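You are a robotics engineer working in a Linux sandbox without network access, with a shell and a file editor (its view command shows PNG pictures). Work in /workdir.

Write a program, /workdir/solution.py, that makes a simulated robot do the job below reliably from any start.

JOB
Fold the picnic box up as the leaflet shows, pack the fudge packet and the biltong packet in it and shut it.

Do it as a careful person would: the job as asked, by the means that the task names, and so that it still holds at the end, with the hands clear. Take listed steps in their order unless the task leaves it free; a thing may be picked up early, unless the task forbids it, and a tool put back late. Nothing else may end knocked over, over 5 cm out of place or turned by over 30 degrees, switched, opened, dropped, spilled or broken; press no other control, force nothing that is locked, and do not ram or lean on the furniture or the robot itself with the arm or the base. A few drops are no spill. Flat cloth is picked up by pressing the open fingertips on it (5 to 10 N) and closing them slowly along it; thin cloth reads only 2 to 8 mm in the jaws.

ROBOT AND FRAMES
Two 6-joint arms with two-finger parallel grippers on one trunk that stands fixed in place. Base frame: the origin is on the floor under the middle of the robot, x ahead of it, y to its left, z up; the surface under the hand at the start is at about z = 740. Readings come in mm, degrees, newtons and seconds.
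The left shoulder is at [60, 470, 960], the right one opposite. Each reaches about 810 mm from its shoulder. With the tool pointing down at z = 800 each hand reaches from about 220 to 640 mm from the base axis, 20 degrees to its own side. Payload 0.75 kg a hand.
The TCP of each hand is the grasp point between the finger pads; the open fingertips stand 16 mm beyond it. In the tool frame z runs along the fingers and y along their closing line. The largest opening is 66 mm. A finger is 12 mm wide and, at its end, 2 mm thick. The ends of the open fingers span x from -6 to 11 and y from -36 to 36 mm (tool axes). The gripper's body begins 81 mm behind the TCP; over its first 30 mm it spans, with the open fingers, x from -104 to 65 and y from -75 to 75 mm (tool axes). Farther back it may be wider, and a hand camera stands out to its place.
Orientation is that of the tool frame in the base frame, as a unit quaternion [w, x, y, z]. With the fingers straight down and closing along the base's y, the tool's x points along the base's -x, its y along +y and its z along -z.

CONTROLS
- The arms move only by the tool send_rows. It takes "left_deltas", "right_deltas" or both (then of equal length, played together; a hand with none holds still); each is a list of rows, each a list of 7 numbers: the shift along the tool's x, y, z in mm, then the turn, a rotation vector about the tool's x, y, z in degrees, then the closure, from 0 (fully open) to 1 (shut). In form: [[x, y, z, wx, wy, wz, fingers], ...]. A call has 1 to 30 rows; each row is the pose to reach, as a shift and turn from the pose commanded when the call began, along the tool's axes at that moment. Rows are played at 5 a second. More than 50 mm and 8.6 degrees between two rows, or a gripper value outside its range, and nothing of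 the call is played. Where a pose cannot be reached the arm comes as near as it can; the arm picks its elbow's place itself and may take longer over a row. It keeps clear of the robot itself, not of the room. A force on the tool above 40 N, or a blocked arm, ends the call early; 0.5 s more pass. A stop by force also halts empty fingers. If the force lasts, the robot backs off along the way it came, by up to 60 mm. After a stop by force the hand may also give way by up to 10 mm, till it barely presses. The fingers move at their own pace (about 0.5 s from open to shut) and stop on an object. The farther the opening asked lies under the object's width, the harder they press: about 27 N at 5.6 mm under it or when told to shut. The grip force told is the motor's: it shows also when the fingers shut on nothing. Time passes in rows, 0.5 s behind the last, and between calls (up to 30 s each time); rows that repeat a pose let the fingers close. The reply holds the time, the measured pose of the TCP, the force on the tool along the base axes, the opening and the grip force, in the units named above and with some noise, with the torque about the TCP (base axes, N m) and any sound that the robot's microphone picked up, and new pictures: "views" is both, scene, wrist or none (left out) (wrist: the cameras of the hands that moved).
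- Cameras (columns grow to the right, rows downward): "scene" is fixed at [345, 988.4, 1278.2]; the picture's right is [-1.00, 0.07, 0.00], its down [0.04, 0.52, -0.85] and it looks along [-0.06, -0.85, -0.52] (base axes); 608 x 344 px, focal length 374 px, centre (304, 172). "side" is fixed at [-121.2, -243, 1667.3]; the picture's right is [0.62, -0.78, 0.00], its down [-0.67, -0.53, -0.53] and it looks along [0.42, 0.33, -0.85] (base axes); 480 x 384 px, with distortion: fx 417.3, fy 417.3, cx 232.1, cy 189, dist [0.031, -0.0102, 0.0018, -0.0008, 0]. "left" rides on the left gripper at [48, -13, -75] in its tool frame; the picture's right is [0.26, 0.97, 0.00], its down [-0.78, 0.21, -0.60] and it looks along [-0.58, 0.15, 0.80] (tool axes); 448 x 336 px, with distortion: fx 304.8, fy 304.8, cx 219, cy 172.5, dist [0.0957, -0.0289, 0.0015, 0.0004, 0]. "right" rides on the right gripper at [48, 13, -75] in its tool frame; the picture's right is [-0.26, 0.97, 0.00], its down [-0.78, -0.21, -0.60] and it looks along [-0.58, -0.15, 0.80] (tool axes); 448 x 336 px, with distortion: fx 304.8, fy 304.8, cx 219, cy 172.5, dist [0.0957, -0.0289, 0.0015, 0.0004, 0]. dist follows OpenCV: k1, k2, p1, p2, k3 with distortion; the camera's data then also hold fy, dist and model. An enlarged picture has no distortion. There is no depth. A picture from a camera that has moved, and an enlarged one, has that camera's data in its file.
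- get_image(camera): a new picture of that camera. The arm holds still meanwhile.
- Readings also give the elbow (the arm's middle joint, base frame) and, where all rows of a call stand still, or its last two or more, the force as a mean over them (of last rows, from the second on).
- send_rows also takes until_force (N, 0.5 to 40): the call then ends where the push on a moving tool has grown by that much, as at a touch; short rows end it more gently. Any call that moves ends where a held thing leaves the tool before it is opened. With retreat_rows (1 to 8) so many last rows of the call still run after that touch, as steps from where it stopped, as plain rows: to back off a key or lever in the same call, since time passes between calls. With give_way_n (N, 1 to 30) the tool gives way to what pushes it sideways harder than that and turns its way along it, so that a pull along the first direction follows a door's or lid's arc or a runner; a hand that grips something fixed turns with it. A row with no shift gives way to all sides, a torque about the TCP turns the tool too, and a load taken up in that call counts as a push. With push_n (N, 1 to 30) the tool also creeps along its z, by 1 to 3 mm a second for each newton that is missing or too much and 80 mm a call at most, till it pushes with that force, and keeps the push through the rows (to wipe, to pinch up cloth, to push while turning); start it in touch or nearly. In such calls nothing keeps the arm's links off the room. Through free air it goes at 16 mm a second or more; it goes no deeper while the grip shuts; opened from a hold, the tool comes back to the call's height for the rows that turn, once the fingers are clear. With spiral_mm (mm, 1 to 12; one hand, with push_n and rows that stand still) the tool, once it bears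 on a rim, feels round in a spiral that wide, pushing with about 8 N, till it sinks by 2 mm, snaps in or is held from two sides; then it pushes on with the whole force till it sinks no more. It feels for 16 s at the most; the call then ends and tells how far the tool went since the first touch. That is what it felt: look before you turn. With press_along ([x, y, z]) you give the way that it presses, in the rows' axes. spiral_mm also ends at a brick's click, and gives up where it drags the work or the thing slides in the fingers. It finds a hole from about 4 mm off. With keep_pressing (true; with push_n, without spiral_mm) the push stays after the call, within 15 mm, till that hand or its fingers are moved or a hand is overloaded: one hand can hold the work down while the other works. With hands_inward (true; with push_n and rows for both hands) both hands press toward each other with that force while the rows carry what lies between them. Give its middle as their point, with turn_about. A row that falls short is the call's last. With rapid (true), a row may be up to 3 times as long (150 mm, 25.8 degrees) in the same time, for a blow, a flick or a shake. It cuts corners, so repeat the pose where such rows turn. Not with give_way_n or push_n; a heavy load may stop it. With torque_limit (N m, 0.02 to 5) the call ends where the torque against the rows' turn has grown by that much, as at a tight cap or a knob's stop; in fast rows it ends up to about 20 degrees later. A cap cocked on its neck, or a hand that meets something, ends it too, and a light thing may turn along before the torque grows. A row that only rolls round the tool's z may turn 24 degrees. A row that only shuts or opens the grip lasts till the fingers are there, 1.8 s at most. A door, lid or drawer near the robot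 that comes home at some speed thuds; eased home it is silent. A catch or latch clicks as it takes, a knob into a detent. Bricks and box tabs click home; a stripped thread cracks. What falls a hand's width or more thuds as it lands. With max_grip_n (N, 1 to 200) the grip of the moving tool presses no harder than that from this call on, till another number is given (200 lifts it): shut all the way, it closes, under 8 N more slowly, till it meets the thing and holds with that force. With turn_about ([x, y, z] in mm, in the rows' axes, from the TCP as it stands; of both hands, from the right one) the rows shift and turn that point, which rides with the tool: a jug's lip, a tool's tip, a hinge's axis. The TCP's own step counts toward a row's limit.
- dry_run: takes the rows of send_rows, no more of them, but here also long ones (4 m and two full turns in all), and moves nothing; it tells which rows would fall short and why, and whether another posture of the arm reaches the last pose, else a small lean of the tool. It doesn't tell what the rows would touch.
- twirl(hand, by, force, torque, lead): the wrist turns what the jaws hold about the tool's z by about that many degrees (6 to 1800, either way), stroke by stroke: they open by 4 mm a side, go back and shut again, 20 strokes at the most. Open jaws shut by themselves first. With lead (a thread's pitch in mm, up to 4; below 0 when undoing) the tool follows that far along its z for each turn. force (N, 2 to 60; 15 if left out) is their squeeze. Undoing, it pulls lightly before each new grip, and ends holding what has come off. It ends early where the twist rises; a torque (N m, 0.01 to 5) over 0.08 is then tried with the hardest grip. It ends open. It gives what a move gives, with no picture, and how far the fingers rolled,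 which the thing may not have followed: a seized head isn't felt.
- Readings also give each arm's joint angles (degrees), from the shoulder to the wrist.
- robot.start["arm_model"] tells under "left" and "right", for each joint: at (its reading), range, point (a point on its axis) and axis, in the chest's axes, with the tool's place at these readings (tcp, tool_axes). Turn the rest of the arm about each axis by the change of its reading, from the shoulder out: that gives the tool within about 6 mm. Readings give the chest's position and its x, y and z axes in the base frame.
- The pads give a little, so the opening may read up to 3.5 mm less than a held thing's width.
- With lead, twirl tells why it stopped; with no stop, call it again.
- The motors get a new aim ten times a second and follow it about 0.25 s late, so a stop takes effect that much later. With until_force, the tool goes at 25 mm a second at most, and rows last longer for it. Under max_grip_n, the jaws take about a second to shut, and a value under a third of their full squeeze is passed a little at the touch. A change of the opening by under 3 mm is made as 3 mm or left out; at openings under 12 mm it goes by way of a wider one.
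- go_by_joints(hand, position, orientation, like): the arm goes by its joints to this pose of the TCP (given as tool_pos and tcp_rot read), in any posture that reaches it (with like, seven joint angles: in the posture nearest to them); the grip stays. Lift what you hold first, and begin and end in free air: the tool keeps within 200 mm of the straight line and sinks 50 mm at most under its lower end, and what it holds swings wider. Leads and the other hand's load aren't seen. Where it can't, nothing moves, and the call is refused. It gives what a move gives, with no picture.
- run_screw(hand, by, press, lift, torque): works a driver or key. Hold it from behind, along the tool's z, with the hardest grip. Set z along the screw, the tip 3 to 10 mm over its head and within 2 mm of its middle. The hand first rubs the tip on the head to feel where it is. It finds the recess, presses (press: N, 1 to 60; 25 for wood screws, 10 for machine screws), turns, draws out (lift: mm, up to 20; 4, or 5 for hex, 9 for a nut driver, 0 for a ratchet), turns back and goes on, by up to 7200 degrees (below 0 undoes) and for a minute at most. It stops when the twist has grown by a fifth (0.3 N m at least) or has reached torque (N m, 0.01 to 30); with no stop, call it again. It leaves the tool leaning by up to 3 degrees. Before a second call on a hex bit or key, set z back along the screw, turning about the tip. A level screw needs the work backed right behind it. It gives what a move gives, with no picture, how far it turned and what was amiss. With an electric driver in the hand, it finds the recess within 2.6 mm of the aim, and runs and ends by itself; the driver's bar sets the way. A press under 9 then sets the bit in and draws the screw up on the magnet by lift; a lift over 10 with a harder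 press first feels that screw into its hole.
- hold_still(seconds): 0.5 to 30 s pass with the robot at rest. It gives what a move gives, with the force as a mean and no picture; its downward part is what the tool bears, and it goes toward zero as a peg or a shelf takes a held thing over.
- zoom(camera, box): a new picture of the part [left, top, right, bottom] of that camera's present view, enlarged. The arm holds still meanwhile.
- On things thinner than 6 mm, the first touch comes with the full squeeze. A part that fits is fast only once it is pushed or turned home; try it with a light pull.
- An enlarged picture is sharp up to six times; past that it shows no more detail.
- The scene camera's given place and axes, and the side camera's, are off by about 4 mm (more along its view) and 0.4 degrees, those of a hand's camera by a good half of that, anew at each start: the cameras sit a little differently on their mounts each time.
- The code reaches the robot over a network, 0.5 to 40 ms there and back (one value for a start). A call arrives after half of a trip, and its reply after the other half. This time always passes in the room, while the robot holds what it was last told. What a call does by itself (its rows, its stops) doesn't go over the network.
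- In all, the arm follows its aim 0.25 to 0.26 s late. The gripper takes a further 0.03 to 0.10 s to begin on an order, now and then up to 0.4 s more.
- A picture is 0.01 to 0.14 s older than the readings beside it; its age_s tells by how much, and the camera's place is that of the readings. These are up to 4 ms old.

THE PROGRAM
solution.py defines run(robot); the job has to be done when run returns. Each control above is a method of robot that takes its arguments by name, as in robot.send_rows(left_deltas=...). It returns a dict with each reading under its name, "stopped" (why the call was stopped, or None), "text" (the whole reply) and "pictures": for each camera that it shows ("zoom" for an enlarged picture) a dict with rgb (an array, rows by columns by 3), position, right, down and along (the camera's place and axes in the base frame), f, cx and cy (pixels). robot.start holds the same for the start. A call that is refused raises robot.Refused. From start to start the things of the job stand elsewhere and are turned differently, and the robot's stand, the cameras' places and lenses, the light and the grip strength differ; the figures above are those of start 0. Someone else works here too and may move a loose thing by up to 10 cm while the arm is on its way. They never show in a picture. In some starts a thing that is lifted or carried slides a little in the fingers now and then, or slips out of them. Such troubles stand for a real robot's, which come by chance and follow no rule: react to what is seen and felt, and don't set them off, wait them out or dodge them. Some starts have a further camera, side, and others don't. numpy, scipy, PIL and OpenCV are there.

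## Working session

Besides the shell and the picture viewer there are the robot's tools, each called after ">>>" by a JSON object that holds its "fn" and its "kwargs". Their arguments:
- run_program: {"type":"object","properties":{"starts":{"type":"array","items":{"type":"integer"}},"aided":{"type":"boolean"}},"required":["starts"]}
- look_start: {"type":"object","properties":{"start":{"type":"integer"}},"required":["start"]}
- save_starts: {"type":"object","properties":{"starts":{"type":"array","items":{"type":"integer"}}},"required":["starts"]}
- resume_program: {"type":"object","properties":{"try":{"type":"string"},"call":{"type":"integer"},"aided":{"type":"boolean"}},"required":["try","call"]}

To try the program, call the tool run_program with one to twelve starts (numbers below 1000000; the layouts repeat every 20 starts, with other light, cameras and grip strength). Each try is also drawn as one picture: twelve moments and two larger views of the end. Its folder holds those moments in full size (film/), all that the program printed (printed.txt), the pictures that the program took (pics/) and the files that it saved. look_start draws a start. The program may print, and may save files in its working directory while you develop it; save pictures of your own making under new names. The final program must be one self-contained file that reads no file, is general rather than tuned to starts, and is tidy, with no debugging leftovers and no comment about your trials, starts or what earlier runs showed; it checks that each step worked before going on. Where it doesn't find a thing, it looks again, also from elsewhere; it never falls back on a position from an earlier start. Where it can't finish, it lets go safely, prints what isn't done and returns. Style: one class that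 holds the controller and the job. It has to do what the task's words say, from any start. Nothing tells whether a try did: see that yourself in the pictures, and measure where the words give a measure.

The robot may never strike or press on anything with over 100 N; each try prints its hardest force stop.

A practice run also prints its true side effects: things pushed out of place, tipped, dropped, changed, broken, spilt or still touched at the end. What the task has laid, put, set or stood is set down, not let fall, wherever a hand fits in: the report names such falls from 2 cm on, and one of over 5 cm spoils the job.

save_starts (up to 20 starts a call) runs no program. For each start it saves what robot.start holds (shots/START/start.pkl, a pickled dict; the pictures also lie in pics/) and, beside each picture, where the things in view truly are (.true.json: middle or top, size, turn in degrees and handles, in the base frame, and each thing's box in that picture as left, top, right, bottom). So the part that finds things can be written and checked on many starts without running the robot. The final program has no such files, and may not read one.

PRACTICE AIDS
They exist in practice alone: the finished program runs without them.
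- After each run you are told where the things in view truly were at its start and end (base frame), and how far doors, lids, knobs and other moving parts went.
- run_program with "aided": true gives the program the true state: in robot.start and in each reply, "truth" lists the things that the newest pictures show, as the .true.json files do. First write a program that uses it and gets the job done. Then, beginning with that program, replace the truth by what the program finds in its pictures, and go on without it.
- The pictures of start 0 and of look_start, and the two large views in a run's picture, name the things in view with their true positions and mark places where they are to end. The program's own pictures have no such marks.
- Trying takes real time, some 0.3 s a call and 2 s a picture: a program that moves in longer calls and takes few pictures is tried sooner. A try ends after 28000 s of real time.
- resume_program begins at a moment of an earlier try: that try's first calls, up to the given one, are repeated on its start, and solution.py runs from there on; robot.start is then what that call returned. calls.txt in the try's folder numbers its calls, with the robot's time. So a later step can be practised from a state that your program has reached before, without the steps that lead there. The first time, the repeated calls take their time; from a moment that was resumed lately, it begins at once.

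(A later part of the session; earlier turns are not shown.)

```bash
cd /workdir; cat dev/build; cat dev/br; cat dev/l2; cat dev/st.py; cat dev/ed.py; cat dev/devjob.py
```

```text
#!/usr/bin/env python3
# build final | dev [NAME=VALUE ...] [resume RUN INDEX]
import sys,re,pickle,glob,py_compile
def source(dev):
    s=''.join(open(f).read().rstrip('\n')+'\n\n' for f in sorted(glob.glob('/workdir/src/p?.py'))).rstrip('\n')+'\n'
    if dev: return s+open('/workdir/dev/devjob.py').read()
    return ''.join(l for l in s.splitlines(True) if not l.rstrip().endswith('# dbg'))
if __name__=='__main__':
    a=sys.argv[2:]; s=source(sys.argv[1]=='dev')
    if 'resume' in a:
        i=a.index('resume'); e=next(e for e in pickle.load(open(f'/workdir/runs/{a[i+1]}/log.pkl','rb')) if e['kind']=='state' and e['index']==int(a[i+2])); s+=f'RESUME={e["state"]!r}\n'; print('resume at call',e['n'],e['step']); del a[i:i+3]
    s+=''.join(x+'\n' for x in a)
    open('/workdir/solution.py','w').write(s); py_compile.compile('/workdir/solution.py',doraise=True); print(len(s.splitlines()),'lines')
#!/usr/bin/env python3
# br FILE... : brief view of out.txt: per step time, troubles
import sys,re,os
for f in sys.argv[1:]:
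    p=f if os.path.isfile(f) else f'/workdir/runs/{f}/out.txt' if os.path.isdir(f'/workdir/runs/{f}') else f'/tmp/l/{f}.txt'
    out=[]; i=-1; st=0
    for l in open(p):
        l=l.rstrip(); m=re.match(r'\[(\d+)\]',l); n=m[1] if m else ''
        if ' STEP ' in l: i+=1; out.append(f'{"".join(w[0] for w in l.split("STEP ")[1].split(" |")[0].split())}@{n}')
        elif ' stroke ' in l: out.append("'" if float(re.search(r'gf ([\d.]+)',l)[1])>.7 else '.')
        elif ' station ' in l: out.append('s')
        elif ' guard ' in l: out.append('g') if out[-1]!='g' else 0
        elif 'look BAD' in l or 'look FAILED' in l or 'look False' in l: out.append(f'<{l.split()[2]}@{n}>')
        elif 'TROUBLE' in l or 'GAVE UP' in l or 'STOP' in l: out.append('\n   !'+re.sub(r't=\d+ |, approached as far as the arm can','',l.split(' |')[0])[:150]+'\n   ')
        elif l.startswith(('END','Trace','  File','near')) or 'Error' in l or 's real' in l: out.append('\n   '+l[:260])
    print(f+':',' '.join(out).replace("' ","'").replace('. ','.'))
#!/usr/bin/env python3
# l2 TAG 'Sim2 args' [NAME=VALUE...] [resume TAG INDEX] : whole job on the replica
import os; os.environ['OMP_NUM_THREADS']=os.environ['OPENBLAS_NUM_THREADS']='1'
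import sys,time,pickle; sys.path.insert(0,'/workdir/dev')
from sim2 import *
from importlib.machinery import SourceFileLoader
cv2.setNumThreads(1); os.makedirs('/tmp/l',exist_ok=True)
tag=sys.argv[1]; a=sys.argv[3:]; G={'OUT':f'/tmp/l/{tag}.txt','LOG':f'/tmp/l/{tag}.pkl','__name__':'job'}
src=SourceFileLoader('b','/workdir/dev/build').load_module().source(True); open(f'/tmp/l/{tag}.py','w').write(src); exec(compile(src,f'/tmp/l/{tag}.py','exec'),G)
if 'resume' in a:
    i=a.index('resume'); e=next(e for e in pickle.load(open(f'/tmp/l/{a[i+1]}.pkl','rb')) if e['kind']=='state' and e['index']==int(a[i+2])); G['RESUME']=e['state']; rb=pickle.load(open(f'/tmp/l/{a[i+1]}.{a[i+2]}.sim','rb')); rb.film=[]; rb.hits={}; rb.near={}; del a[i:i+3]
else: rb=eval(f'Sim2({sys.argv[2]})')
G['rb']=rb
for x in a: exec(x,G)
note=G['Dev'].note
def note2(self,t,*items):
    if t=='step': pickle.dump(rb,open(f'/tmp/l/{tag}.{self.done}.sim','wb'))
    note(self,t,*items)
G['Dev'].note=note2
t0=time.time(); J=G['run'](rb)
J.say(f'{time.time()-t0:.0f}s real, {rb.d.time:.0f}s sim, peak {rb.peak:.0f}',{'|'.join(k):float(v) for k,v in rb.hits.items() if any(w in k[0]+k[1] for w in ('rail','mount','cam','wrist','fore','upper','shelf','leaflet')) or ('finger' in k[0] and 'finger' in k[1] and k[0][0]!=k[1][0]) or ('packet' in k[0]+k[1] and 'table' not in k)}); J.say('near',getattr(rb,'near',0)); rb.save(6,f'/tmp/l/{tag}.png')
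# load a logged state into a Dev job (offline)
import sys,pickle,numpy as np
from importlib.machinery import SourceFileLoader
np.set_printoptions(precision=1,suppress=True,linewidth=200)
def load(run,index=-1):
    G={'OUT':'/dev/null','__name__':'job'}
    exec(compile(SourceFileLoader('b','/workdir/dev/build').load_module().source(True),'job','exec'),G)
    log=pickle.load(open(run if run.endswith('.pkl') else f'/workdir/runs/{run}/log.pkl','rb'))
    st=[e for e in log if e['kind']=='state']; G['RESUME']=st[index]['state']
    class R: start={}; Refused=Exception
    return G,G['Dev'](R()),log
import glob
def rep(a,b,n=1):
    hits=[(f,open(f).read()) for f in sorted(glob.glob('/workdir/src/p?.py'))+['/workdir/dev/devjob.py']]
    c=sum(s.count(a) for f,s in hits); assert c==n,(c,a)
    for f,s in hits:
        if a in s: open(f,'w').write(s.replace(a,b))
def cut(a,b,new):
    "replace from a up to (not including) b"
    hits=[(f,s) for f in sorted(glob.glob('/workdir/src/p?.py'))+['/workdir/dev/devjob.py'] for s in [open(f).read()] if a in s]; assert len(hits)==1 and hits[0][1].count(a)==1,a
    f,s=hits[0]; i=s.index(a); j=s.index(b,i+1) if b else len(s); open(f,'w').write(s[:i]+new+s[j:])

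# ---------------- development wrapper ----------------
import pickle, time, traceback, base64, zlib
OVERRIDE = True
RESUME = None
STOP_AT = None
SHOTS = {"trouble", "gave up", "over", "pinched", "scooped", "up", "pinch", "flap gripped", "ajar", "flap bent", "flap in", "lid pressed", "set down"}
def true_name(n):
    n = n.replace("far ", "right ").replace("near ", "left ").replace(" wing", " lid wing")
    return "picnic box " + ("lid flap" if n == "flap" else n)
SHORT = {n: "".join(w[0] for w in n.split()) for n in PANELS} | {"far wing": "fwg", "near wing": "nwg", "flap": "fl"}
def fmt(x):
    if isinstance(x, np.ndarray): return "[" + " ".join(f"{v:.1f}" for v in x.ravel()) + "]"
    if isinstance(x, (float, np.floating)): return f"{x:.1f}"
    if isinstance(x, (tuple, list)): return "(" + " ".join(fmt(v) for v in x) + ")"
    return str(x)
def angles(f): return " ".join(f"{SHORT[n]}:{a:.0f}" for n, a in f.items() if abs(a) > 1.5)
class Dev(PicnicBoxJob):
    def __init__(self, robot):
        self.out = open(globals().get("OUT", "out.txt"), "w"); self.log = []; self.truth = {}; self.fresh = set(); self.n = 0; self.gauge = vec(0, 0, 0); self.t0 = time.time(); self.done = 0; self.step_name = ""
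        self.robot = robot
        if RESUME:
            self.__dict__.update(pickle.loads(zlib.decompress(base64.b64decode(RESUME)))); self.left, self.right = self.arms
        else: super().__init__(robot)
        self.absorb(robot.start)
    def absorb(self, r):
        self.fresh = set()
        for t in r.get("truth") or []:
            old = self.truth.get(t["name"])
            if old and "centre" in t and ("packet" in t["name"] or t["name"] == "picnic box") and norm(vec(*t["centre"]) - old["centre"]) > 6:
                self.say(f"      moved {t['name']} {old['centre']} {old['yaw']} -> {t['centre']} {t['yaw']} tilt {t['tilt']}")
            self.truth[t["name"]] = t; self.fresh.add(t["name"])
    def say(self, *a): print(*a, file=self.out, flush=True)
    def call(self, control, **arguments):
        self.n += 1
        r = super().call(control, **arguments); self.absorb(r)
        self.log.append(dict(kind="call", n=self.n, control=control, args={k: np.float32(v) if "deltas" in k else v for k, v in arguments.items()}, cmd=[a.command for a in self.arms], reply={k: v for k, v in r.items() if k not in ("pictures", "truth", "text")}))
        if r.get("stopped"): self.say(f"[{self.n}] STOP", r["stopped"])
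        if r.get("heard"): self.say(f"[{self.n}] heard", r["heard"])
        return r
    def tight(self, arm, ahead):
        P = self.hand_points(arm, arm.q); h = P[:, 2] - TABLE; leaf = np.maximum(self.leaflet_x + LEAFLET_LEAN * h - P[:, 0], h - LEAFLET_HEIGHT).min()
        if (ahead > 2 or leaf < 3) and getattr(self, "said", None) != (self.n, ahead > 2, ahead > 5): self.said = self.n, ahead > 2, ahead > 5; self.say(f"[{self.n}] guard {arm.name} shelf {ahead} leaflet {leaf:.0f}")
    def gauged(self, p):
        return vec(*(rz(self.gauge[2]) @ vec(p[0] - 380, p[1] - 50, 0))[:2] + (380, 50) + self.gauge[:2], p[2] + self.gauge[2])
    def true_box(self, gauged=True):
        t = self.truth["picnic box"]; p = vec(*t["centre"][:2], t["yaw"])
        a, b = ("picnic box " + n for n in ("front wall", "back wall"))
        if {a, b} <= self.fresh and "pivot" in self.truth[a]:
            d = vec(*self.truth[b]["pivot"]) - self.truth[a]["pivot"]; p[2] = np.clip(atan2(-d[0], d[1]), p[2] - .5, p[2] + .5)
        return self.gauged(p) if gauged else p
    def true_folds(self): return {n: self.truth[true_name(n)]["now"] if true_name(n) in self.truth else 0. for n in self.folds}
    def shot(self, tag):
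        try: self.shot2(tag)
        except Exception as e: self.say("shot failed", repr(e))
    def shot2(self, tag):
        if not self.truth or self.box is None: return
        if "rb" in globals(): return self.robot.shot(tag)
        cam = self.scene; ray = np.array([cam["right"], cam["down"], cam["along"]]) @ (self.at(0, 30, 50) - cam["position"]); u, v = self.project(cam, ray); r = 230 * cam["f"] / ray[2]
        H, W = cam["shape"][:2]; box = [max(0, u - r), max(0, v - r * .7), min(W, u + r), min(H, v + r * .7)]
        try: rep = self.robot.zoom(camera="scene", box=[float(x) for x in box])
        except self.robot.Refused as e: return self.say("zoom refused", e)
        self.n += 1; self.absorb(rep)
        self.log.append(dict(kind="shot", n=self.n, tag=tag, step=self.step_name, jpg=cv2.imencode(".jpg", rep["pictures"]["zoom"]["rgb"][..., ::-1])[1]))
    def note(self, tag, *items):
        if tag in SHOTS: self.shot(tag)
        s = []
        if items and isinstance(items[0], SimpleNamespace):
            arm = items[0]; r = self.reading; g = r[arm.name + "_finger_gap"]; box = self.true_box() if self.truth else self.box
            p, R = self.true_pose(arm, self.read_joints(arm)); inv = lambda x: (x - self.at(0, 0, 0, box)) @ rz(box[2])
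            s = [arm.name[0].upper(), "+", fmt(inv(p + R @ self.tip(1, g))), "-", fmt(inv(p + R @ self.tip(-1, g))), "err", fmt(self.tip_error(arm, items[1]) @ rz(box[2])), "F", fmt(vec(*r[arm.name + "_force"]) @ rz(box[2])), f"gap {g} gf {r[arm.name + '_grasp_force']}"]
            items = items[2:]
        if tag == "packet" and items[0] + " packet" in self.truth:
            t = self.truth[items[0] + " packet"]; e = items[1] - self.gauged(vec(*t["centre"][:2], t["yaw"])); e[2] = (e[2] + 90) % 180 - 90; s = ["ERR", fmt(e), "z", t["centre"][2], "tilt", t["tilt"]]
        extra = ["|", angles(self.true_folds()), fmt(self.true_box() - self.box)] if self.truth and self.box is not None and tag not in ("fit", "missing", "packet", "calibrate", "engaged") else []
        self.say(f"[{self.n}] t={self.reading['time']:.0f}" + (f" real={time.time() - self.t0:.0f}" if tag == "step" else ""), tag.upper() if tag in ("step", "trouble", "gave up") else tag, *map(fmt, items), *s, *extra)
        if tag == "step":
            self.step_name = items[0]
            state = {k: v for k, v in self.__dict__.items() if k not in ("out", "log", "robot", "t0", "left", "right", "views", "surveys", "reading")}
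            state.update(views=[], watched=None, reading={k: v for k, v in self.reading.items() if k != "pictures"},
                         surveys=[SimpleNamespace(box=S.box, sights=[SimpleNamespace(**{**vars(x), "view": SimpleNamespace(arm=x.view.arm, q=x.view.q)}) for x in S.sights]) for S in self.surveys])
            self.log.append(dict(kind="state", n=self.n, step=items[0], index=self.done, state=base64.b64encode(zlib.compress(pickle.dumps(state))).decode())); self.done += 1
            if STOP_AT is not None and self.done > STOP_AT: raise KeyboardInterrupt
    def steps(self): return super().steps()[self.done:]
    def survey(self):
        if not RESUME: super().survey(); self.say("table", self.leaflet_x, self.edge_x, self.end_y)
    def rezero(self, arm):
        if not (RESUME and self.step_name and not any(e["kind"] == "state" for e in self.log)): super().rezero(arm)
    def view_of(self, arm, picture):
        view = super().view_of(arm, picture); view.index = len(self.log)
        self.log.append(dict(kind="view", n=self.n, step=self.step_name, arm=arm.name, q=view.q, fix=arm.fix.copy(), mount=arm.mount, green=arm.green, gap=self.reading[arm.name + "_finger_gap"],
                             lens={k: v for k, v in picture.items() if k != "rgb"}, png=cv2.imencode(".png", picture["rgb"])[1], truth=dict(self.truth), fresh=set(self.fresh), gauge=self.gauge.copy(),
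                             box=self.box, folds=dict(self.folds), packets=dict(self.packets), table=(self.leaflet_x, self.edge_x, self.end_y), caller=traceback.extract_stack()[-2].name))
        return view
    def calibrate(self, views):
        ok = super().calibrate(views); self.log.append(dict(kind="calibrate", n=self.n, views=[v.index for v in views], ok=ok))
        if ok and self.truth:
            self.gauge = vec(0, 0, 0); self.gauge[2] = self.box[2] - self.true_box()[2]; self.gauge[:2] = (self.box - self.true_box())[:2]
        self.say("calibrated", ok, "gauge", fmt(self.gauge), "L", fmt(self.left.fix), "R", fmt(self.right.fix))
        return ok
    def read_box(self, views):
        entry = dict(kind="look", n=self.n, step=self.step_name, views=[v.index for v in views], box=self.box, folds=dict(self.folds), expected=dict(self.expected), clicked=self.clicked, creased=set(self.creased)); self.log.append(entry)
        ok = super().read_box(views); entry.update(ok=ok, got=(self.box, dict(self.folds)))
        if self.truth:
            box, folds = self.true_box(), self.true_folds(); entry.update(true=(box, folds), fresh=set(self.fresh)); e = self.box - box; d = {n: self.folds[n] - folds[n] for n in folds}
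            bad = ok and (norm(e[:2]) > 5 or abs(e[2]) > 2 or max(abs(x) - 8 * ("ear" in n) for n, x in d.items()) > 12)
            self.say(f"[{self.n}] look", "BAD" if bad else "ok" if ok else "FAILED", fmt(self.box), "err", fmt(e), angles({n: x for n, x in d.items() if abs(x) > 2.5}) if ok else "", "| true", angles(folds))
            if bad and OVERRIDE: self.box, self.folds = (box if norm(e[:2]) > 5 or abs(e[2]) > 2 else self.box), {n: folds[n] if abs(d[n]) > 12 else self.folds[n] for n in folds}
        else: self.say(f"[{self.n}] look", ok, fmt(self.box), angles(self.folds))
        return ok
    def look(self, watch):
        try: super().look(watch)
        except RuntimeError as e:
            if not (OVERRIDE and self.truth and "made out" in str(e)): raise
            self.say("OVERRIDE"); self.box, self.folds, self.expected, self.watched = self.true_box(), self.true_folds(), {}, watch
def run(robot):
    job = Dev(robot)
    if not RESUME and "scene" in robot.start["pictures"]:
        cam = robot.start["pictures"]["scene"]; job.scene = {k: v for k, v in cam.items() if k != "rgb"} | {"shape": cam["rgb"].shape}
    try: job.run()
    except KeyboardInterrupt: pass
    except Exception: traceback.print_exc(file=job.out)
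    finally:
        try:
            job.say("END", f"t={job.reading['time']:.0f} real={time.time() - job.t0:.0f}")
            if job.truth:
                job.shot("end"); b = job.true_box(False)
                job.say("END", angles(job.true_folds()), *[fmt((vec(*job.truth[n + ' packet']['centre']) - job.at(0, 0, 0, b)) @ rz(b[2])) for n in PACKETS if n + ' packet' in job.truth])
        finally:
            job.out.flush(); pickle.dump(job.log, open(globals().get("LOG", "log.pkl"), "wb"))
    return job
```

```bash
cd /workdir; for s in 0 2 13; do echo == $s; awk '/STEP raise the far side/{p=1} /STEP fold the far front ear/{p=0} p' runs/055_start$s/out.txt | grep -v "missing\| fit \|moved" | cut -c1-230 | head -50; done
```

```text
== 0
[93] t=207 real=466 STEP raise the far side |  [0.0 0.0 0.0]
[104] t=223 engaged L + [79.4 51.0 5.1] - [139.1 51.2 0.3] err [-1.2 1.4 0.4] F [13.4 -1.7 -2.6] gap 59.9 gf 5.9
[105] t=225 stroke 0 40 9 L + [54.6 46.3 36.0] - [112.0 45.0 30.2] err [-15.9 -4.0 -4.4] F [2.0 -3.2 -1.7] gap 57.7 gf 0.0 | fs:2 [0.0 1.0 0.0]
[106] t=227 released | fs:2 [0.0 1.0 0.0]
[108] t=230 engaged L + [78.9 50.4 6.1] - [138.5 50.2 1.3] err [-2.0 1.2 1.4] F [12.2 -1.3 -2.4] gap 59.8 gf 5.0
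[109] t=232 stroke 0 40 9 L + [68.0 50.9 38.0] - [126.6 50.7 33.0] err [-1.8 1.7 -1.5] F [8.9 -6.0 -2.9] gap 58.8 gf 2.4 | fs:41 [0.0 1.0 0.0]
[110] t=233 released | fs:17 [0.0 1.0 0.0]
[112] t=236 engaged L + [75.6 48.0 4.9] - [134.2 47.6 0.1] err [-5.0 -1.4 -2.0] F [8.7 -4.8 -1.7] gap 58.8 gf 2.7
[113] t=238 stroke 12 60 5 L + [46.8 48.4 39.3] - [105.0 47.6 34.1] err [-9.4 -1.4 -3.7] F [7.2 -3.6 -4.7] gap 58.4 gf 2.2 | fs:67 [0.0 1.0 0.0]
[114] t=240 high 0.5 6.0 | fs:138 fbe:-6 ffe:-6 [0.0 1.0 0.0]
[116] t=245 over L + [34.8 49.7 31.2] - [53.3 49.7 29.8] err [-1.7 0.7 -1.0] F [5.1 -0.3 6.5] gap 18.6 gf 1.7 | fs:140 fbe:-11 ffe:-11 [0.0 1.0 0.0]
[121] look FAILED [298.7 116.5 6.7] err [-0.0 -1.0 -0.3]  | true fs:80
[122] look FAILED [298.7 116.5 6.7] err [-0.0 -1.0 -0.3]  | true fs:80
[123] look FAILED [298.7 116.5 6.7] err [-0.0 -1.0 -0.3]  | true fs:80
OVERRIDE
[123] t=262 real=691 STEP fold the near side | fs:80 [0.0 0.0 0.0]
[123] t=262 station [298.7 117.5 7.0] -39.6 [368.0 113.0 6.0] 2.3 | fs:80 [0.0 0.0 0.0]
[134] look ok [361.4 114.8 6.6] err [-0.3 0.6 0.2]  | true fs:80
[134] t=285 station [361.4 114.8 6.6] -3.7 [368.0 115.0 6.0] 2.3 | fs:80 [0.3 -0.6 -0.2]
[146] look ok [366.2 115.3 6.5] err [-0.5 0.0 0.2]  | true fs:80
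[146] t=304 station [366.2 115.3 6.5] 1.1 [368.0 116.0 6.0] 2.3 | fs:80 [0.5 -0.0 -0.2]
[157] t=320 engaged R + [-73.5 -64.3 5.3] - [-139.3 -60.3 2.2] err [1.6 -0.9 2.2] F [-14.9 -6.6 -1.7] gap 66.0 gf 0.8
[158] t=322 stroke 0 40 9 R + [-41.0 -75.7 37.6] - [-106.4 -69.2 33.7] err [22.8 -9.8 -0.9] F [0.2 0.1 -3.2] gap 65.8 gf 0.0 | fs:80 [1.5 -1.0 -0.2]
[159] t=324 released | fs:80 [1.5 -1.0 -0.2]
[161] t=326 engaged R + [-73.7 -63.8 4.9] - [-139.6 -59.7 1.9] err [1.4 -0.5 1.9] F [-14.0 -6.6 -2.1] gap 66.0 gf 0.7
[162] t=328 stroke 0 40 9 R + [-40.2 -75.6 37.7] - [-105.5 -68.7 33.6] err [23.8 -9.5 -0.9] F [-0.7 -0.6 -1.9] gap 65.8 gf 0.0 | fs:80 [1.5 -1.0 -0.2]
[163] t=330 released | fs:80 [1.5 -1.0 -0.2]
[165] t=333 engaged R + [-73.4 -64.3 4.5] - [-139.2 -60.0 1.5] err [1.8 -0.8 1.5] F [-15.3 -4.1 -1.5] gap 66.0 gf 0.5
[166] t=335 stroke 0 40 11 R + [-43.4 -74.7 38.8] - [-108.6 -66.9 34.5] err [23.6 -10.1 -0.0] F [0.7 2.2 -3.0] gap 65.8 gf 0.1 | fs:80 [3.5 -1.0 0.8]
[167] t=336 released | fs:80 [3.5 -1.0 0.8]
[169] t=339 engaged R + [-73.7 -63.6 4.7] - [-139.4 -58.0 1.6] err [4.5 -1.5 1.6] F [-9.9 -2.4 -0.7] gap 66.0 gf 0.1
[170] t=341 stroke 0 40 7 R + [-40.8 -76.0 38.6] - [-106.0 -67.9 34.2] err [26.3 -11.2 -0.3] F [0.6 0.3 -2.2] gap 65.8 gf 0.1 | fs:80 [3.5 -1.0 0.8]
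[171] t=343 released | fs:80 [3.5 -1.0 0.8]
[172] t=343 TROUBLE the near side slips off the finger | fs:80 [3.5 -1.0 0.8]
[180] look ok [368.9 114.6 7.6] err [0.2 0.3 0.3] nfe:-10 | true fs:80
[180] t=352 station [368.9 114.6 7.6] -0.9 [368.0 115.0 6.0] 2.3 | fs:80 [-0.2 -0.3 -0.3]
[191] look ok [371.1 113.3 7.0] err [-0.6 0.1 0.3] nfe:-8 | true fs:80
[191] t=371 station [371.1 113.3 7.0] -1.3 [368.0 114.0 6.0] 2.3 | fs:80 [0.6 -0.1 -0.3]
[200] look ok [370.8 113.6 7.0] err [0.1 0.4 -0.0] nfe:-6 | true fs:80
[200] t=387 station [370.8 113.6 7.0] -0.9 [368.0 113.0 6.0] 2.3 | fs:80 [-0.1 -0.4 0.0]
[212] t=404 engaged R + [-73.1 -63.7 5.0] - [-138.9 -59.3 1.9] err [1.2 -0.1 1.9] F [-13.8 -4.9 -0.3] gap 66.0 gf 0.2
[213] t=406 stroke 0 40 9 R + [-39.4 -76.1 37.3] - [-104.9 -69.4 33.0] err [23.7 -10.3 -1.5] F [-0.2 0.1 -2.3] gap 66.0 gf 0.0 | fs:80 [0.9 -1.4 -0.3]
[214] t=407 released | fs:80 [0.9 -1.4 -0.3]
[216] t=410 engaged R + [-73.1 -63.8 5.0] - [-138.9 -59.5 2.0] err [1.3 -0.3 2.0] F [-14.0 -4.2 0.0] gap 66.0 gf 0.6
[217] t=412 stroke 0 40 9 R + [-39.9 -75.9 37.5] - [-105.5 -69.4 33.4] err [23.1 -10.3 -1.1] F [-0.4 -0.1 -1.7] gap 66.0 gf 0.1 | fs:80 [0.9 -1.4 -0.3]
[218] t=414 released | fs:80 [0.9 -1.4 -0.3]
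[220] t=416 engaged R + [-72.8 -63.4 4.5] - [-138.6 -59.1 1.4] err [1.6 0.1 1.4] F [-17.5 -6.3 -1.2] gap 66.0 gf 0.4
[221] t=418 stroke 0 40 11 R + [-39.8 -75.4 37.6] - [-105.3 -68.7 33.7] err [23.3 -9.6 -0.9] F [-0.5 1.1 -3.1] gap 66.0 gf 0.0 | fs:80 [0.9 -1.4 -0.3]
[222] t=420 released | fs:80 [0.9 -1.4 -0.3]
[224] t=422 engaged R + [-73.3 -64.2 4.3] - [-139.1 -59.8 1.5] err [1.1 -0.6 1.5] F [-11.3 -6.0 -1.6] gap 66.0 gf 0.2
== 2
[68] t=136 real=317 STEP raise the far side |  [0.8 -0.2 -0.1]
[78] t=150 engaged L + [79.4 50.2 6.7] - [138.7 50.1 2.1] err [-0.9 0.8 2.2] F [12.2 -1.8 -3.6] gap 59.4 gf 5.8
[79] t=152 stroke 0 40 9 L + [56.6 42.0 38.0] - [114.1 40.5 33.2] err [-13.1 -8.8 -1.4] F [4.3 -4.3 -2.2] gap 57.7 gf 0.0 | fs:5 [0.8 0.8 -0.1]
[80] t=154 released | fs:5 [0.8 0.8 -0.1]
[82] t=156 engaged L + [78.4 50.8 6.0] - [137.7 50.8 1.6] err [-1.9 1.4 1.6] F [11.9 -0.6 -1.3] gap 59.4 gf 5.1
[83] t=158 stroke 0 40 9 L + [65.4 50.6 36.4] - [123.7 50.3 31.9] err [-3.8 0.9 -2.6] F [8.5 -2.9 -4.1] gap 58.5 gf 2.4 | fs:45 [0.8 0.8 -0.1]
[84] t=160 released | fs:19 [0.8 0.8 -0.1]
[86] t=163 engaged L + [75.5 46.3 6.1] - [133.8 45.9 1.6] err [-4.4 -3.4 -0.5] F [8.2 -2.9 -1.5] gap 58.5 gf 2.3
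[87] t=165 stroke 12 60 5 L + [48.1 47.3 38.6] - [106.0 46.5 33.6] err [-7.6 -3.9 -4.2] F [7.3 -4.8 -4.7] gap 58.2 gf 1.7 | fs:66 [0.8 -0.2 -0.1]
[88] t=167 high 1.6 6.0 | fs:137 fbe:-4 ffe:-4 [0.8 -0.2 -0.1]
[90] t=171 over L + [33.6 48.8 32.4] - [52.0 48.8 31.0] err [-2.2 -1.5 0.2] F [4.5 -0.9 5.6] gap 18.5 gf 1.4 | fs:138 fbe:-8 ffe:-8 [0.8 -0.2 -0.1]
[95] look ok [352.7 109.2 2.6] err [-0.8 -0.2 0.3] fbe:6 | true fs:80
[95] t=181 real=449 STEP fold the near side | fs:80 [0.8 0.2 -0.3]
[95] t=181 station [352.7 109.2 2.6] -24.1 [395.0 88.0 0.0] 15.0 | fs:80 [0.8 0.2 -0.3]
[106] look ok [391.5 89.8 0.3] err [0.1 0.5 0.2] fbe:6 | true fs:79
[117] t=215 engaged R + [-72.0 -62.8 3.2] - [-137.9 -58.1 -0.0] err [1.6 1.8 -0.0] F [-10.3 1.0 -2.4] gap 66.1 gf 0.0
[118] t=217 stroke 0 40 9 R + [-41.6 -72.5 37.7] - [-106.9 -63.6 33.7] err [24.5 -8.2 -0.8] F [-1.1 -1.0 -1.8] gap 66.1 gf 0.1 | fs:79 [1.9 -1.5 1.4]
[119] t=219 released | fs:79 [1.9 -1.5 1.4]
[121] t=222 engaged R + [-72.6 -62.7 3.2] - [-138.3 -55.9 -0.0] err [4.7 -0.9 -0.0] F [-13.0 -2.8 -2.5] gap 66.1 gf 0.1
[122] t=224 stroke 0 40 9 R + [-41.0 -73.1 39.6] - [-106.4 -64.3 35.4] err [25.1 -9.0 0.9] F [0.8 1.3 -2.3] gap 66.1 gf 0.1 | fs:79 [1.9 -1.5 1.4]
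[123] t=225 released | fs:79 [1.9 -1.5 1.4]
[125] t=228 engaged R + [-72.6 -62.3 4.1] - [-138.2 -55.4 0.9] err [5.1 -1.1 0.9] F [-14.9 -6.7 -0.7] gap 66.1 gf 0.5
[126] t=230 stroke 0 40 11 R + [-44.0 -71.0 39.8] - [-109.4 -62.0 35.8] err [23.4 -7.5 1.3] F [-0.3 -1.1 -1.8] gap 66.1 gf 0.1 | fs:79 [2.9 -1.5 1.7]
[127] t=231 released | fs:79 [2.9 -1.5 1.7]
[129] t=234 engaged R + [-73.3 -61.5 3.4] - [-139.0 -54.6 0.1] err [5.3 -0.4 0.1] F [-8.2 -0.9 -2.4] gap 66.1 gf 0.1
[130] t=236 stroke 0 40 7 R + [-41.6 -73.8 38.6] - [-106.8 -64.3 34.3] err [25.9 -9.7 -0.2] F [-0.8 -0.1 -2.4] gap 66.1 gf 0.1 | fs:79 [2.9 -1.5 1.7]
[131] t=237 released | fs:79 [2.9 -1.5 1.7]
[132] t=237 TROUBLE the near side slips off the finger | fs:79 [2.9 -1.5 1.7]
[140] look BAD [392.9 88.8 2.2] err [-0.5 0.6 0.5] fbe:6 nfe:-22 | true fs:79
[152] t=264 engaged R + [-72.5 -62.9 3.4] - [-138.4 -58.6 0.3] err [1.7 1.2 0.3] F [-15.1 -5.1 -0.9] gap 66.1 gf 0.4
[153] t=266 stroke 0 40 9 R + [-39.0 -75.8 37.5] - [-104.6 -68.8 33.4] err [24.0 -9.1 -1.1] F [0.9 -0.8 -2.2] gap 66.1 gf 0.2 | fs:79 [0.5 -0.6 -0.1]
[154] t=267 released | fs:79 [0.5 -0.6 -0.1]
[156] t=270 engaged R + [-72.4 -62.7 3.1] - [-138.3 -58.3 0.0] err [1.8 1.4 0.0] F [-12.9 -2.0 -2.0] gap 66.1 gf 0.5
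[157] t=272 stroke 0 40 9 R + [-39.8 -76.3 37.0] - [-105.4 -68.9 33.1] err [23.5 -9.9 -1.4] F [0.1 -0.0 -2.6] gap 66.1 gf 0.0 | fs:79 [0.5 -0.6 0.2]
[158] t=273 released | fs:79 [0.5 -0.6 0.2]
[160] t=276 engaged R + [-72.7 -63.4 3.4] - [-138.5 -58.3 0.3] err [1.9 0.7 0.3] F [-13.8 -2.5 -1.6] gap 66.1 gf 0.4
[161] t=278 stroke 0 40 11 R + [-40.4 -74.9 37.7] - [-105.9 -66.8 33.6] err [24.3 -8.6 -0.9] F [-0.4 0.5 -3.2] gap 66.1 gf 0.0 | fs:79 [1.5 -0.6 0.5]
[162] t=280 released | fs:79 [0.5 -0.6 0.5]
[164] t=282 engaged R + [-71.9 -62.6 4.0] - [-137.7 -57.2 1.0] err [3.0 1.0 1.0] F [-11.8 -5.0 -1.3] gap 66.1 gf 0.0
[165] t=284 stroke 0 40 7 R + [-37.2 -76.2 37.3] - [-102.7 -68.1 33.1] err [26.5 -9.7 -1.4] F [-0.5 -0.9 -2.4] gap 66.1 gf 0.0 | fs:79 [0.5 -0.6 0.5]
[166] t=286 released | fs:79 [0.5 -0.6 0.5]
[167] t=286 TROUBLE the near side slips off the finger | fs:79 [0.5 -0.6 0.5]
[175] look ok [392.3 88.7 2.9] err [-0.1 0.4 0.2] fbe:6 nbe:3 | true fs:79
[186] t=312 engaged R + [-72.5 -63.8 3.0] - [-138.4 -59.4 0.1] err [2.2 -0.2 0.1] F [-13.6 -3.0 -0.4] gap 66.1 gf 0.5
[187] t=314 stroke 0 40 9 R + [-45.8 -72.8 34.5] - [-111.4 -66.1 31.2] err [17.9 -7.7 -3.3] F [-0.9 -0.1 -1.3] gap 66.1 gf 0.0 | fs:79 ns:5 [1.1 -1.4 0.1]
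[188] t=315 released | fs:79 ns:5 [1.1 -1.4 0.1]
[190] t=318 engaged R + [-71.9 -63.3 3.8] - [-137.7 -58.3 0.8] err [3.2 0.1 0.8] F [-12.2 -1.9 0.1] gap 66.1 gf 0.2
[191] t=320 stroke 0 40 9 R + [-67.5 -64.1 27.1] - [-133.4 -58.7 24.4] err [-2.2 -3.5 -10.1] F [-4.9 0.4 -5.3] gap 66.1 gf 0.0 | fs:79 ns:30 [2.1 -2.4 1.0]
[192] t=322 released | fs:79 ns:10 [1.1 -2.4 1.0]
[194] t=324 engaged R + [-72.2 -62.3 3.3] - [-137.9 -55.9 0.1] err [4.8 -0.9 0.1] F [-12.4 0.3 -0.2] gap 66.1 gf 0.3
== 13
[44] t=101 real=244 STEP raise the far side |  [0.3 -0.2 0.0]
[55] t=117 engaged L + [79.8 51.3 5.1] - [139.7 50.8 0.3] err [-2.3 2.9 0.4] F [12.4 0.8 -2.6] gap 60.1 gf 6.8
[56] t=119 stroke 0 40 9 L + [59.9 40.0 36.3] - [117.3 38.5 31.0] err [-12.1 -9.4 -3.5] F [6.8 -4.4 -2.1] gap 57.7 gf 0.1 | fs:4 [-0.7 0.8 0.6]
[57] t=120 released | fs:4 [-0.7 0.8 0.6]
[59] t=123 engaged L + [79.4 49.5 7.2] - [139.0 48.6 2.3] err [-3.0 0.8 2.4] F [10.5 0.2 -1.8] gap 59.8 gf 5.8
[60] t=125 stroke 0 40 9 L + [67.4 49.6 35.2] - [125.7 49.1 30.2] err [-4.1 1.2 -4.3] F [11.1 -5.1 -4.1] gap 58.6 gf 2.2 | fs:44 [-0.7 0.8 0.6]
[61] t=126 released | fs:18 [-0.7 0.8 0.6]
[63] t=129 engaged L + [76.3 43.7 4.8] - [135.0 42.7 0.0] err [-5.6 -5.1 -2.0] F [12.0 -4.7 -1.3] gap 58.9 gf 2.8
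[64] t=132 stroke 12 60 5 L + [49.0 44.2 37.0] - [107.1 43.0 31.7] err [-8.8 -5.0 -6.1] F [11.5 -4.3 -4.3] gap 58.3 gf 1.3 | fs:66 [-0.7 0.8 0.6]
[65] t=134 high 1.7 6.0 | fs:135 [-0.7 0.8 0.6]
[67] t=138 over L + [35.1 47.4 33.4] - [54.2 47.1 32.0] err [-2.6 -1.5 1.2] F [8.0 -2.5 0.1] gap 19.2 gf 2.5 | fs:136 fbe:-2 ffe:-2 [-0.7 0.8 0.7]
[72] look ok [375.7 91.0 -8.7] err [-0.1 0.8 0.2] fbe:5 | true fs:78
[72] t=148 real=392 STEP fold the near side | fs:78 [0.1 -0.8 -0.2]
[72] t=148 station [375.7 91.0 -8.7] -4.4 [389.0 90.0 0.0] 15.1 | fs:78 [0.1 -0.8 -0.2]
[86] look ok [384.1 85.0 0.3] err [0.2 0.8 0.1] fbe:5 | true fs:78
[97] t=186 engaged R + [-73.3 -63.0 3.6] - [-139.1 -58.4 0.6] err [0.3 1.0 0.6] F [-14.2 -4.0 -1.2] gap 66.0 gf 0.6
[98] t=188 stroke 0 40 9 R + [-42.1 -73.9 37.2] - [-107.1 -65.5 33.3] err [23.5 -8.1 -1.2] F [0.2 -0.5 -2.7] gap 65.7 gf 0.0 | fs:78 [1.8 -0.7 0.8]
[99] t=189 released | fs:78 [1.8 -0.7 0.8]
[101] t=192 engaged R + [-73.8 -62.9 4.3] - [-139.5 -56.9 1.2] err [2.8 0.2 1.2] F [-11.9 -3.7 -0.7] gap 66.0 gf 0.7
[102] t=194 stroke 0 40 9 R + [-42.8 -73.0 38.7] - [-107.8 -64.4 34.9] err [23.1 -7.8 0.3] F [-0.3 -0.3 -1.6] gap 65.7 gf 0.0 | fs:78 [1.8 -0.7 1.2]
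[103] t=195 released | fs:78 [1.8 -0.7 1.2]
[105] t=198 engaged R + [-74.0 -62.1 3.8] - [-139.7 -55.8 0.8] err [3.0 0.6 0.8] F [-13.7 -1.1 -1.3] gap 66.0 gf 1.3
[106] t=200 stroke 0 40 11 R + [-51.7 -69.9 38.2] - [-116.2 -58.2 34.2] err [23.0 -8.9 -0.4] F [0.4 -0.3 -2.4] gap 65.7 gf 0.1 | fs:78 [7.8 -1.7 3.7]
[107] t=202 released | fs:78 [7.8 -1.7 3.7]
[109] t=204 engaged R + [-74.5 -61.6 3.9] - [-139.6 -51.5 0.6] err [10.3 -2.8 0.6] F [-7.8 -1.8 -1.8] gap 66.0 gf 1.1
[110] t=206 stroke 0 40 7 R + [-49.2 -71.4 37.1] - [-113.7 -59.7 33.0] err [24.5 -10.3 -1.5] F [-0.6 -0.5 -2.0] gap 65.7 gf 0.2 | fs:78 [6.8 -1.7 3.7]
[111] t=208 released | fs:78 [6.8 -1.7 3.7]
[112] t=208 TROUBLE the near side slips off the finger | fs:78 [6.8 -1.7 3.7]
[120] look BAD [390.4 83.6 4.2] err [-0.5 0.3 0.2] ns:52 fbe:5 nbe:-3 nfe:-10 | true fs:78
[130] t=234 engaged R + [-73.2 -64.8 3.5] - [-139.1 -60.9 0.6] err [-0.1 -0.8 0.6] F [-15.3 -5.3 -0.5] gap 66.0 gf 0.9
[131] t=236 stroke 0 40 9 R + [-40.8 -77.4 35.5] - [-106.1 -70.5 31.8] err [21.2 -10.4 -2.7] F [0.4 -0.6 -2.9] gap 65.7 gf 0.1 | fs:78 ns:3 [-0.5 -0.3 -0.2]
[132] t=237 released | fs:78 ns:3 [-0.5 -0.3 -0.2]
[134] t=240 engaged R + [-73.0 -65.3 4.0] - [-138.8 -60.8 1.2] err [0.5 -1.3 1.2] F [-13.5 -5.4 -0.9] gap 66.0 gf 0.9
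[135] t=242 stroke 0 40 9 R + [-66.8 -65.5 28.2] - [-132.6 -61.6 25.7] err [-4.9 -2.1 -8.8] F [-5.1 -0.1 -5.3] gap 66.0 gf 0.5 | fs:78 ns:30 [-0.5 -0.3 0.1]
[136] t=244 released | fs:78 ns:11 [-0.5 -0.3 0.1]
[138] t=246 engaged R + [-71.8 -65.9 4.2] - [-137.5 -60.8 1.3] err [2.1 -2.1 1.3] F [-16.5 -5.9 0.8] gap 66.0 gf 0.9
[139] t=248 stroke 0 40 11 R + [-60.2 -67.3 30.2] - [-126.0 -62.2 27.4] err [3.1 -3.5 -7.2] F [-2.4 2.6 -7.5] gap 66.0 gf 0.4 | fs:78 ns:44 [0.5 -0.3 0.4]
[140] t=250 released | fs:78 ns:18 [-0.5 -0.3 0.4]
[142] t=252 engaged R + [-69.0 -66.3 3.6] - [-134.8 -61.3 0.6] err [4.8 -2.6 0.6] F [-8.6 -0.8 1.3] gap 66.0 gf 1.0
[143] t=254 stroke 0 40 7 R + [-58.5 -71.4 28.5] - [-124.2 -65.9 25.7] err [3.9 -7.0 -8.8] F [-3.7 1.3 -5.7] gap 66.0 gf 0.8 | fs:78 ns:44 [-0.5 -0.3 0.4]
[144] t=256 released | fs:78 ns:20 [-0.5 -0.3 0.4]
[146] t=259 engaged R + [-68.6 -68.8 3.9] - [-134.3 -63.6 1.0] err [4.4 -4.9 -1.1] F [-9.9 -7.5 2.0] gap 66.0 gf 0.4
[147] t=261 stroke 12 60 5 R + [-41.5 -70.8 36.7] - [-107.2 -64.8 33.7] err [7.0 -5.9 -4.1] F [-6.2 -4.4 -0.8] gap 66.0 gf 0.6 | fs:78 ns:66 [-0.5 -0.3 0.4]
[148] STOP stopped in row 11 (right hand): the force on the tool passed its limit at 40 N (the readings are from after the stop); the commanded pose is now the measured one
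[149] t=264 TROUBLE stopped in row 11 (right hand): the force on the tool passed its limit at 40 N (the readings are from after the stop); the commanded pose is now the measured one | fs:78 ns:147 nbe:-33 nfe:-33 [-0.5 -0.3 0.4]
[159] look ok [422.9 97.2 10.6] err [0.2 0.6 0.3] fbe:5 | true fs:78 ns:82 nbe:-13 nfe:-13
[169] t=294 high 3.1 16.0 | fs:78 ns:161 nbe:-76 nfe:-76 [-0.2 -0.6 -0.3]
[170] t=294 high 2.6 19.0 | fs:78 ns:162 nbe:-79 nfe:-79 [-0.2 -0.6 -0.3]
[171] t=295 high 2.3 22.0 | fs:78 ns:162 nbe:-79 nfe:-79 [-0.2 -0.6 -0.3]
[172] t=296 high 2.1 25.0 | fs:78 ns:162 nbe:-79 nfe:-79 [-0.2 -0.6 -0.3]
```

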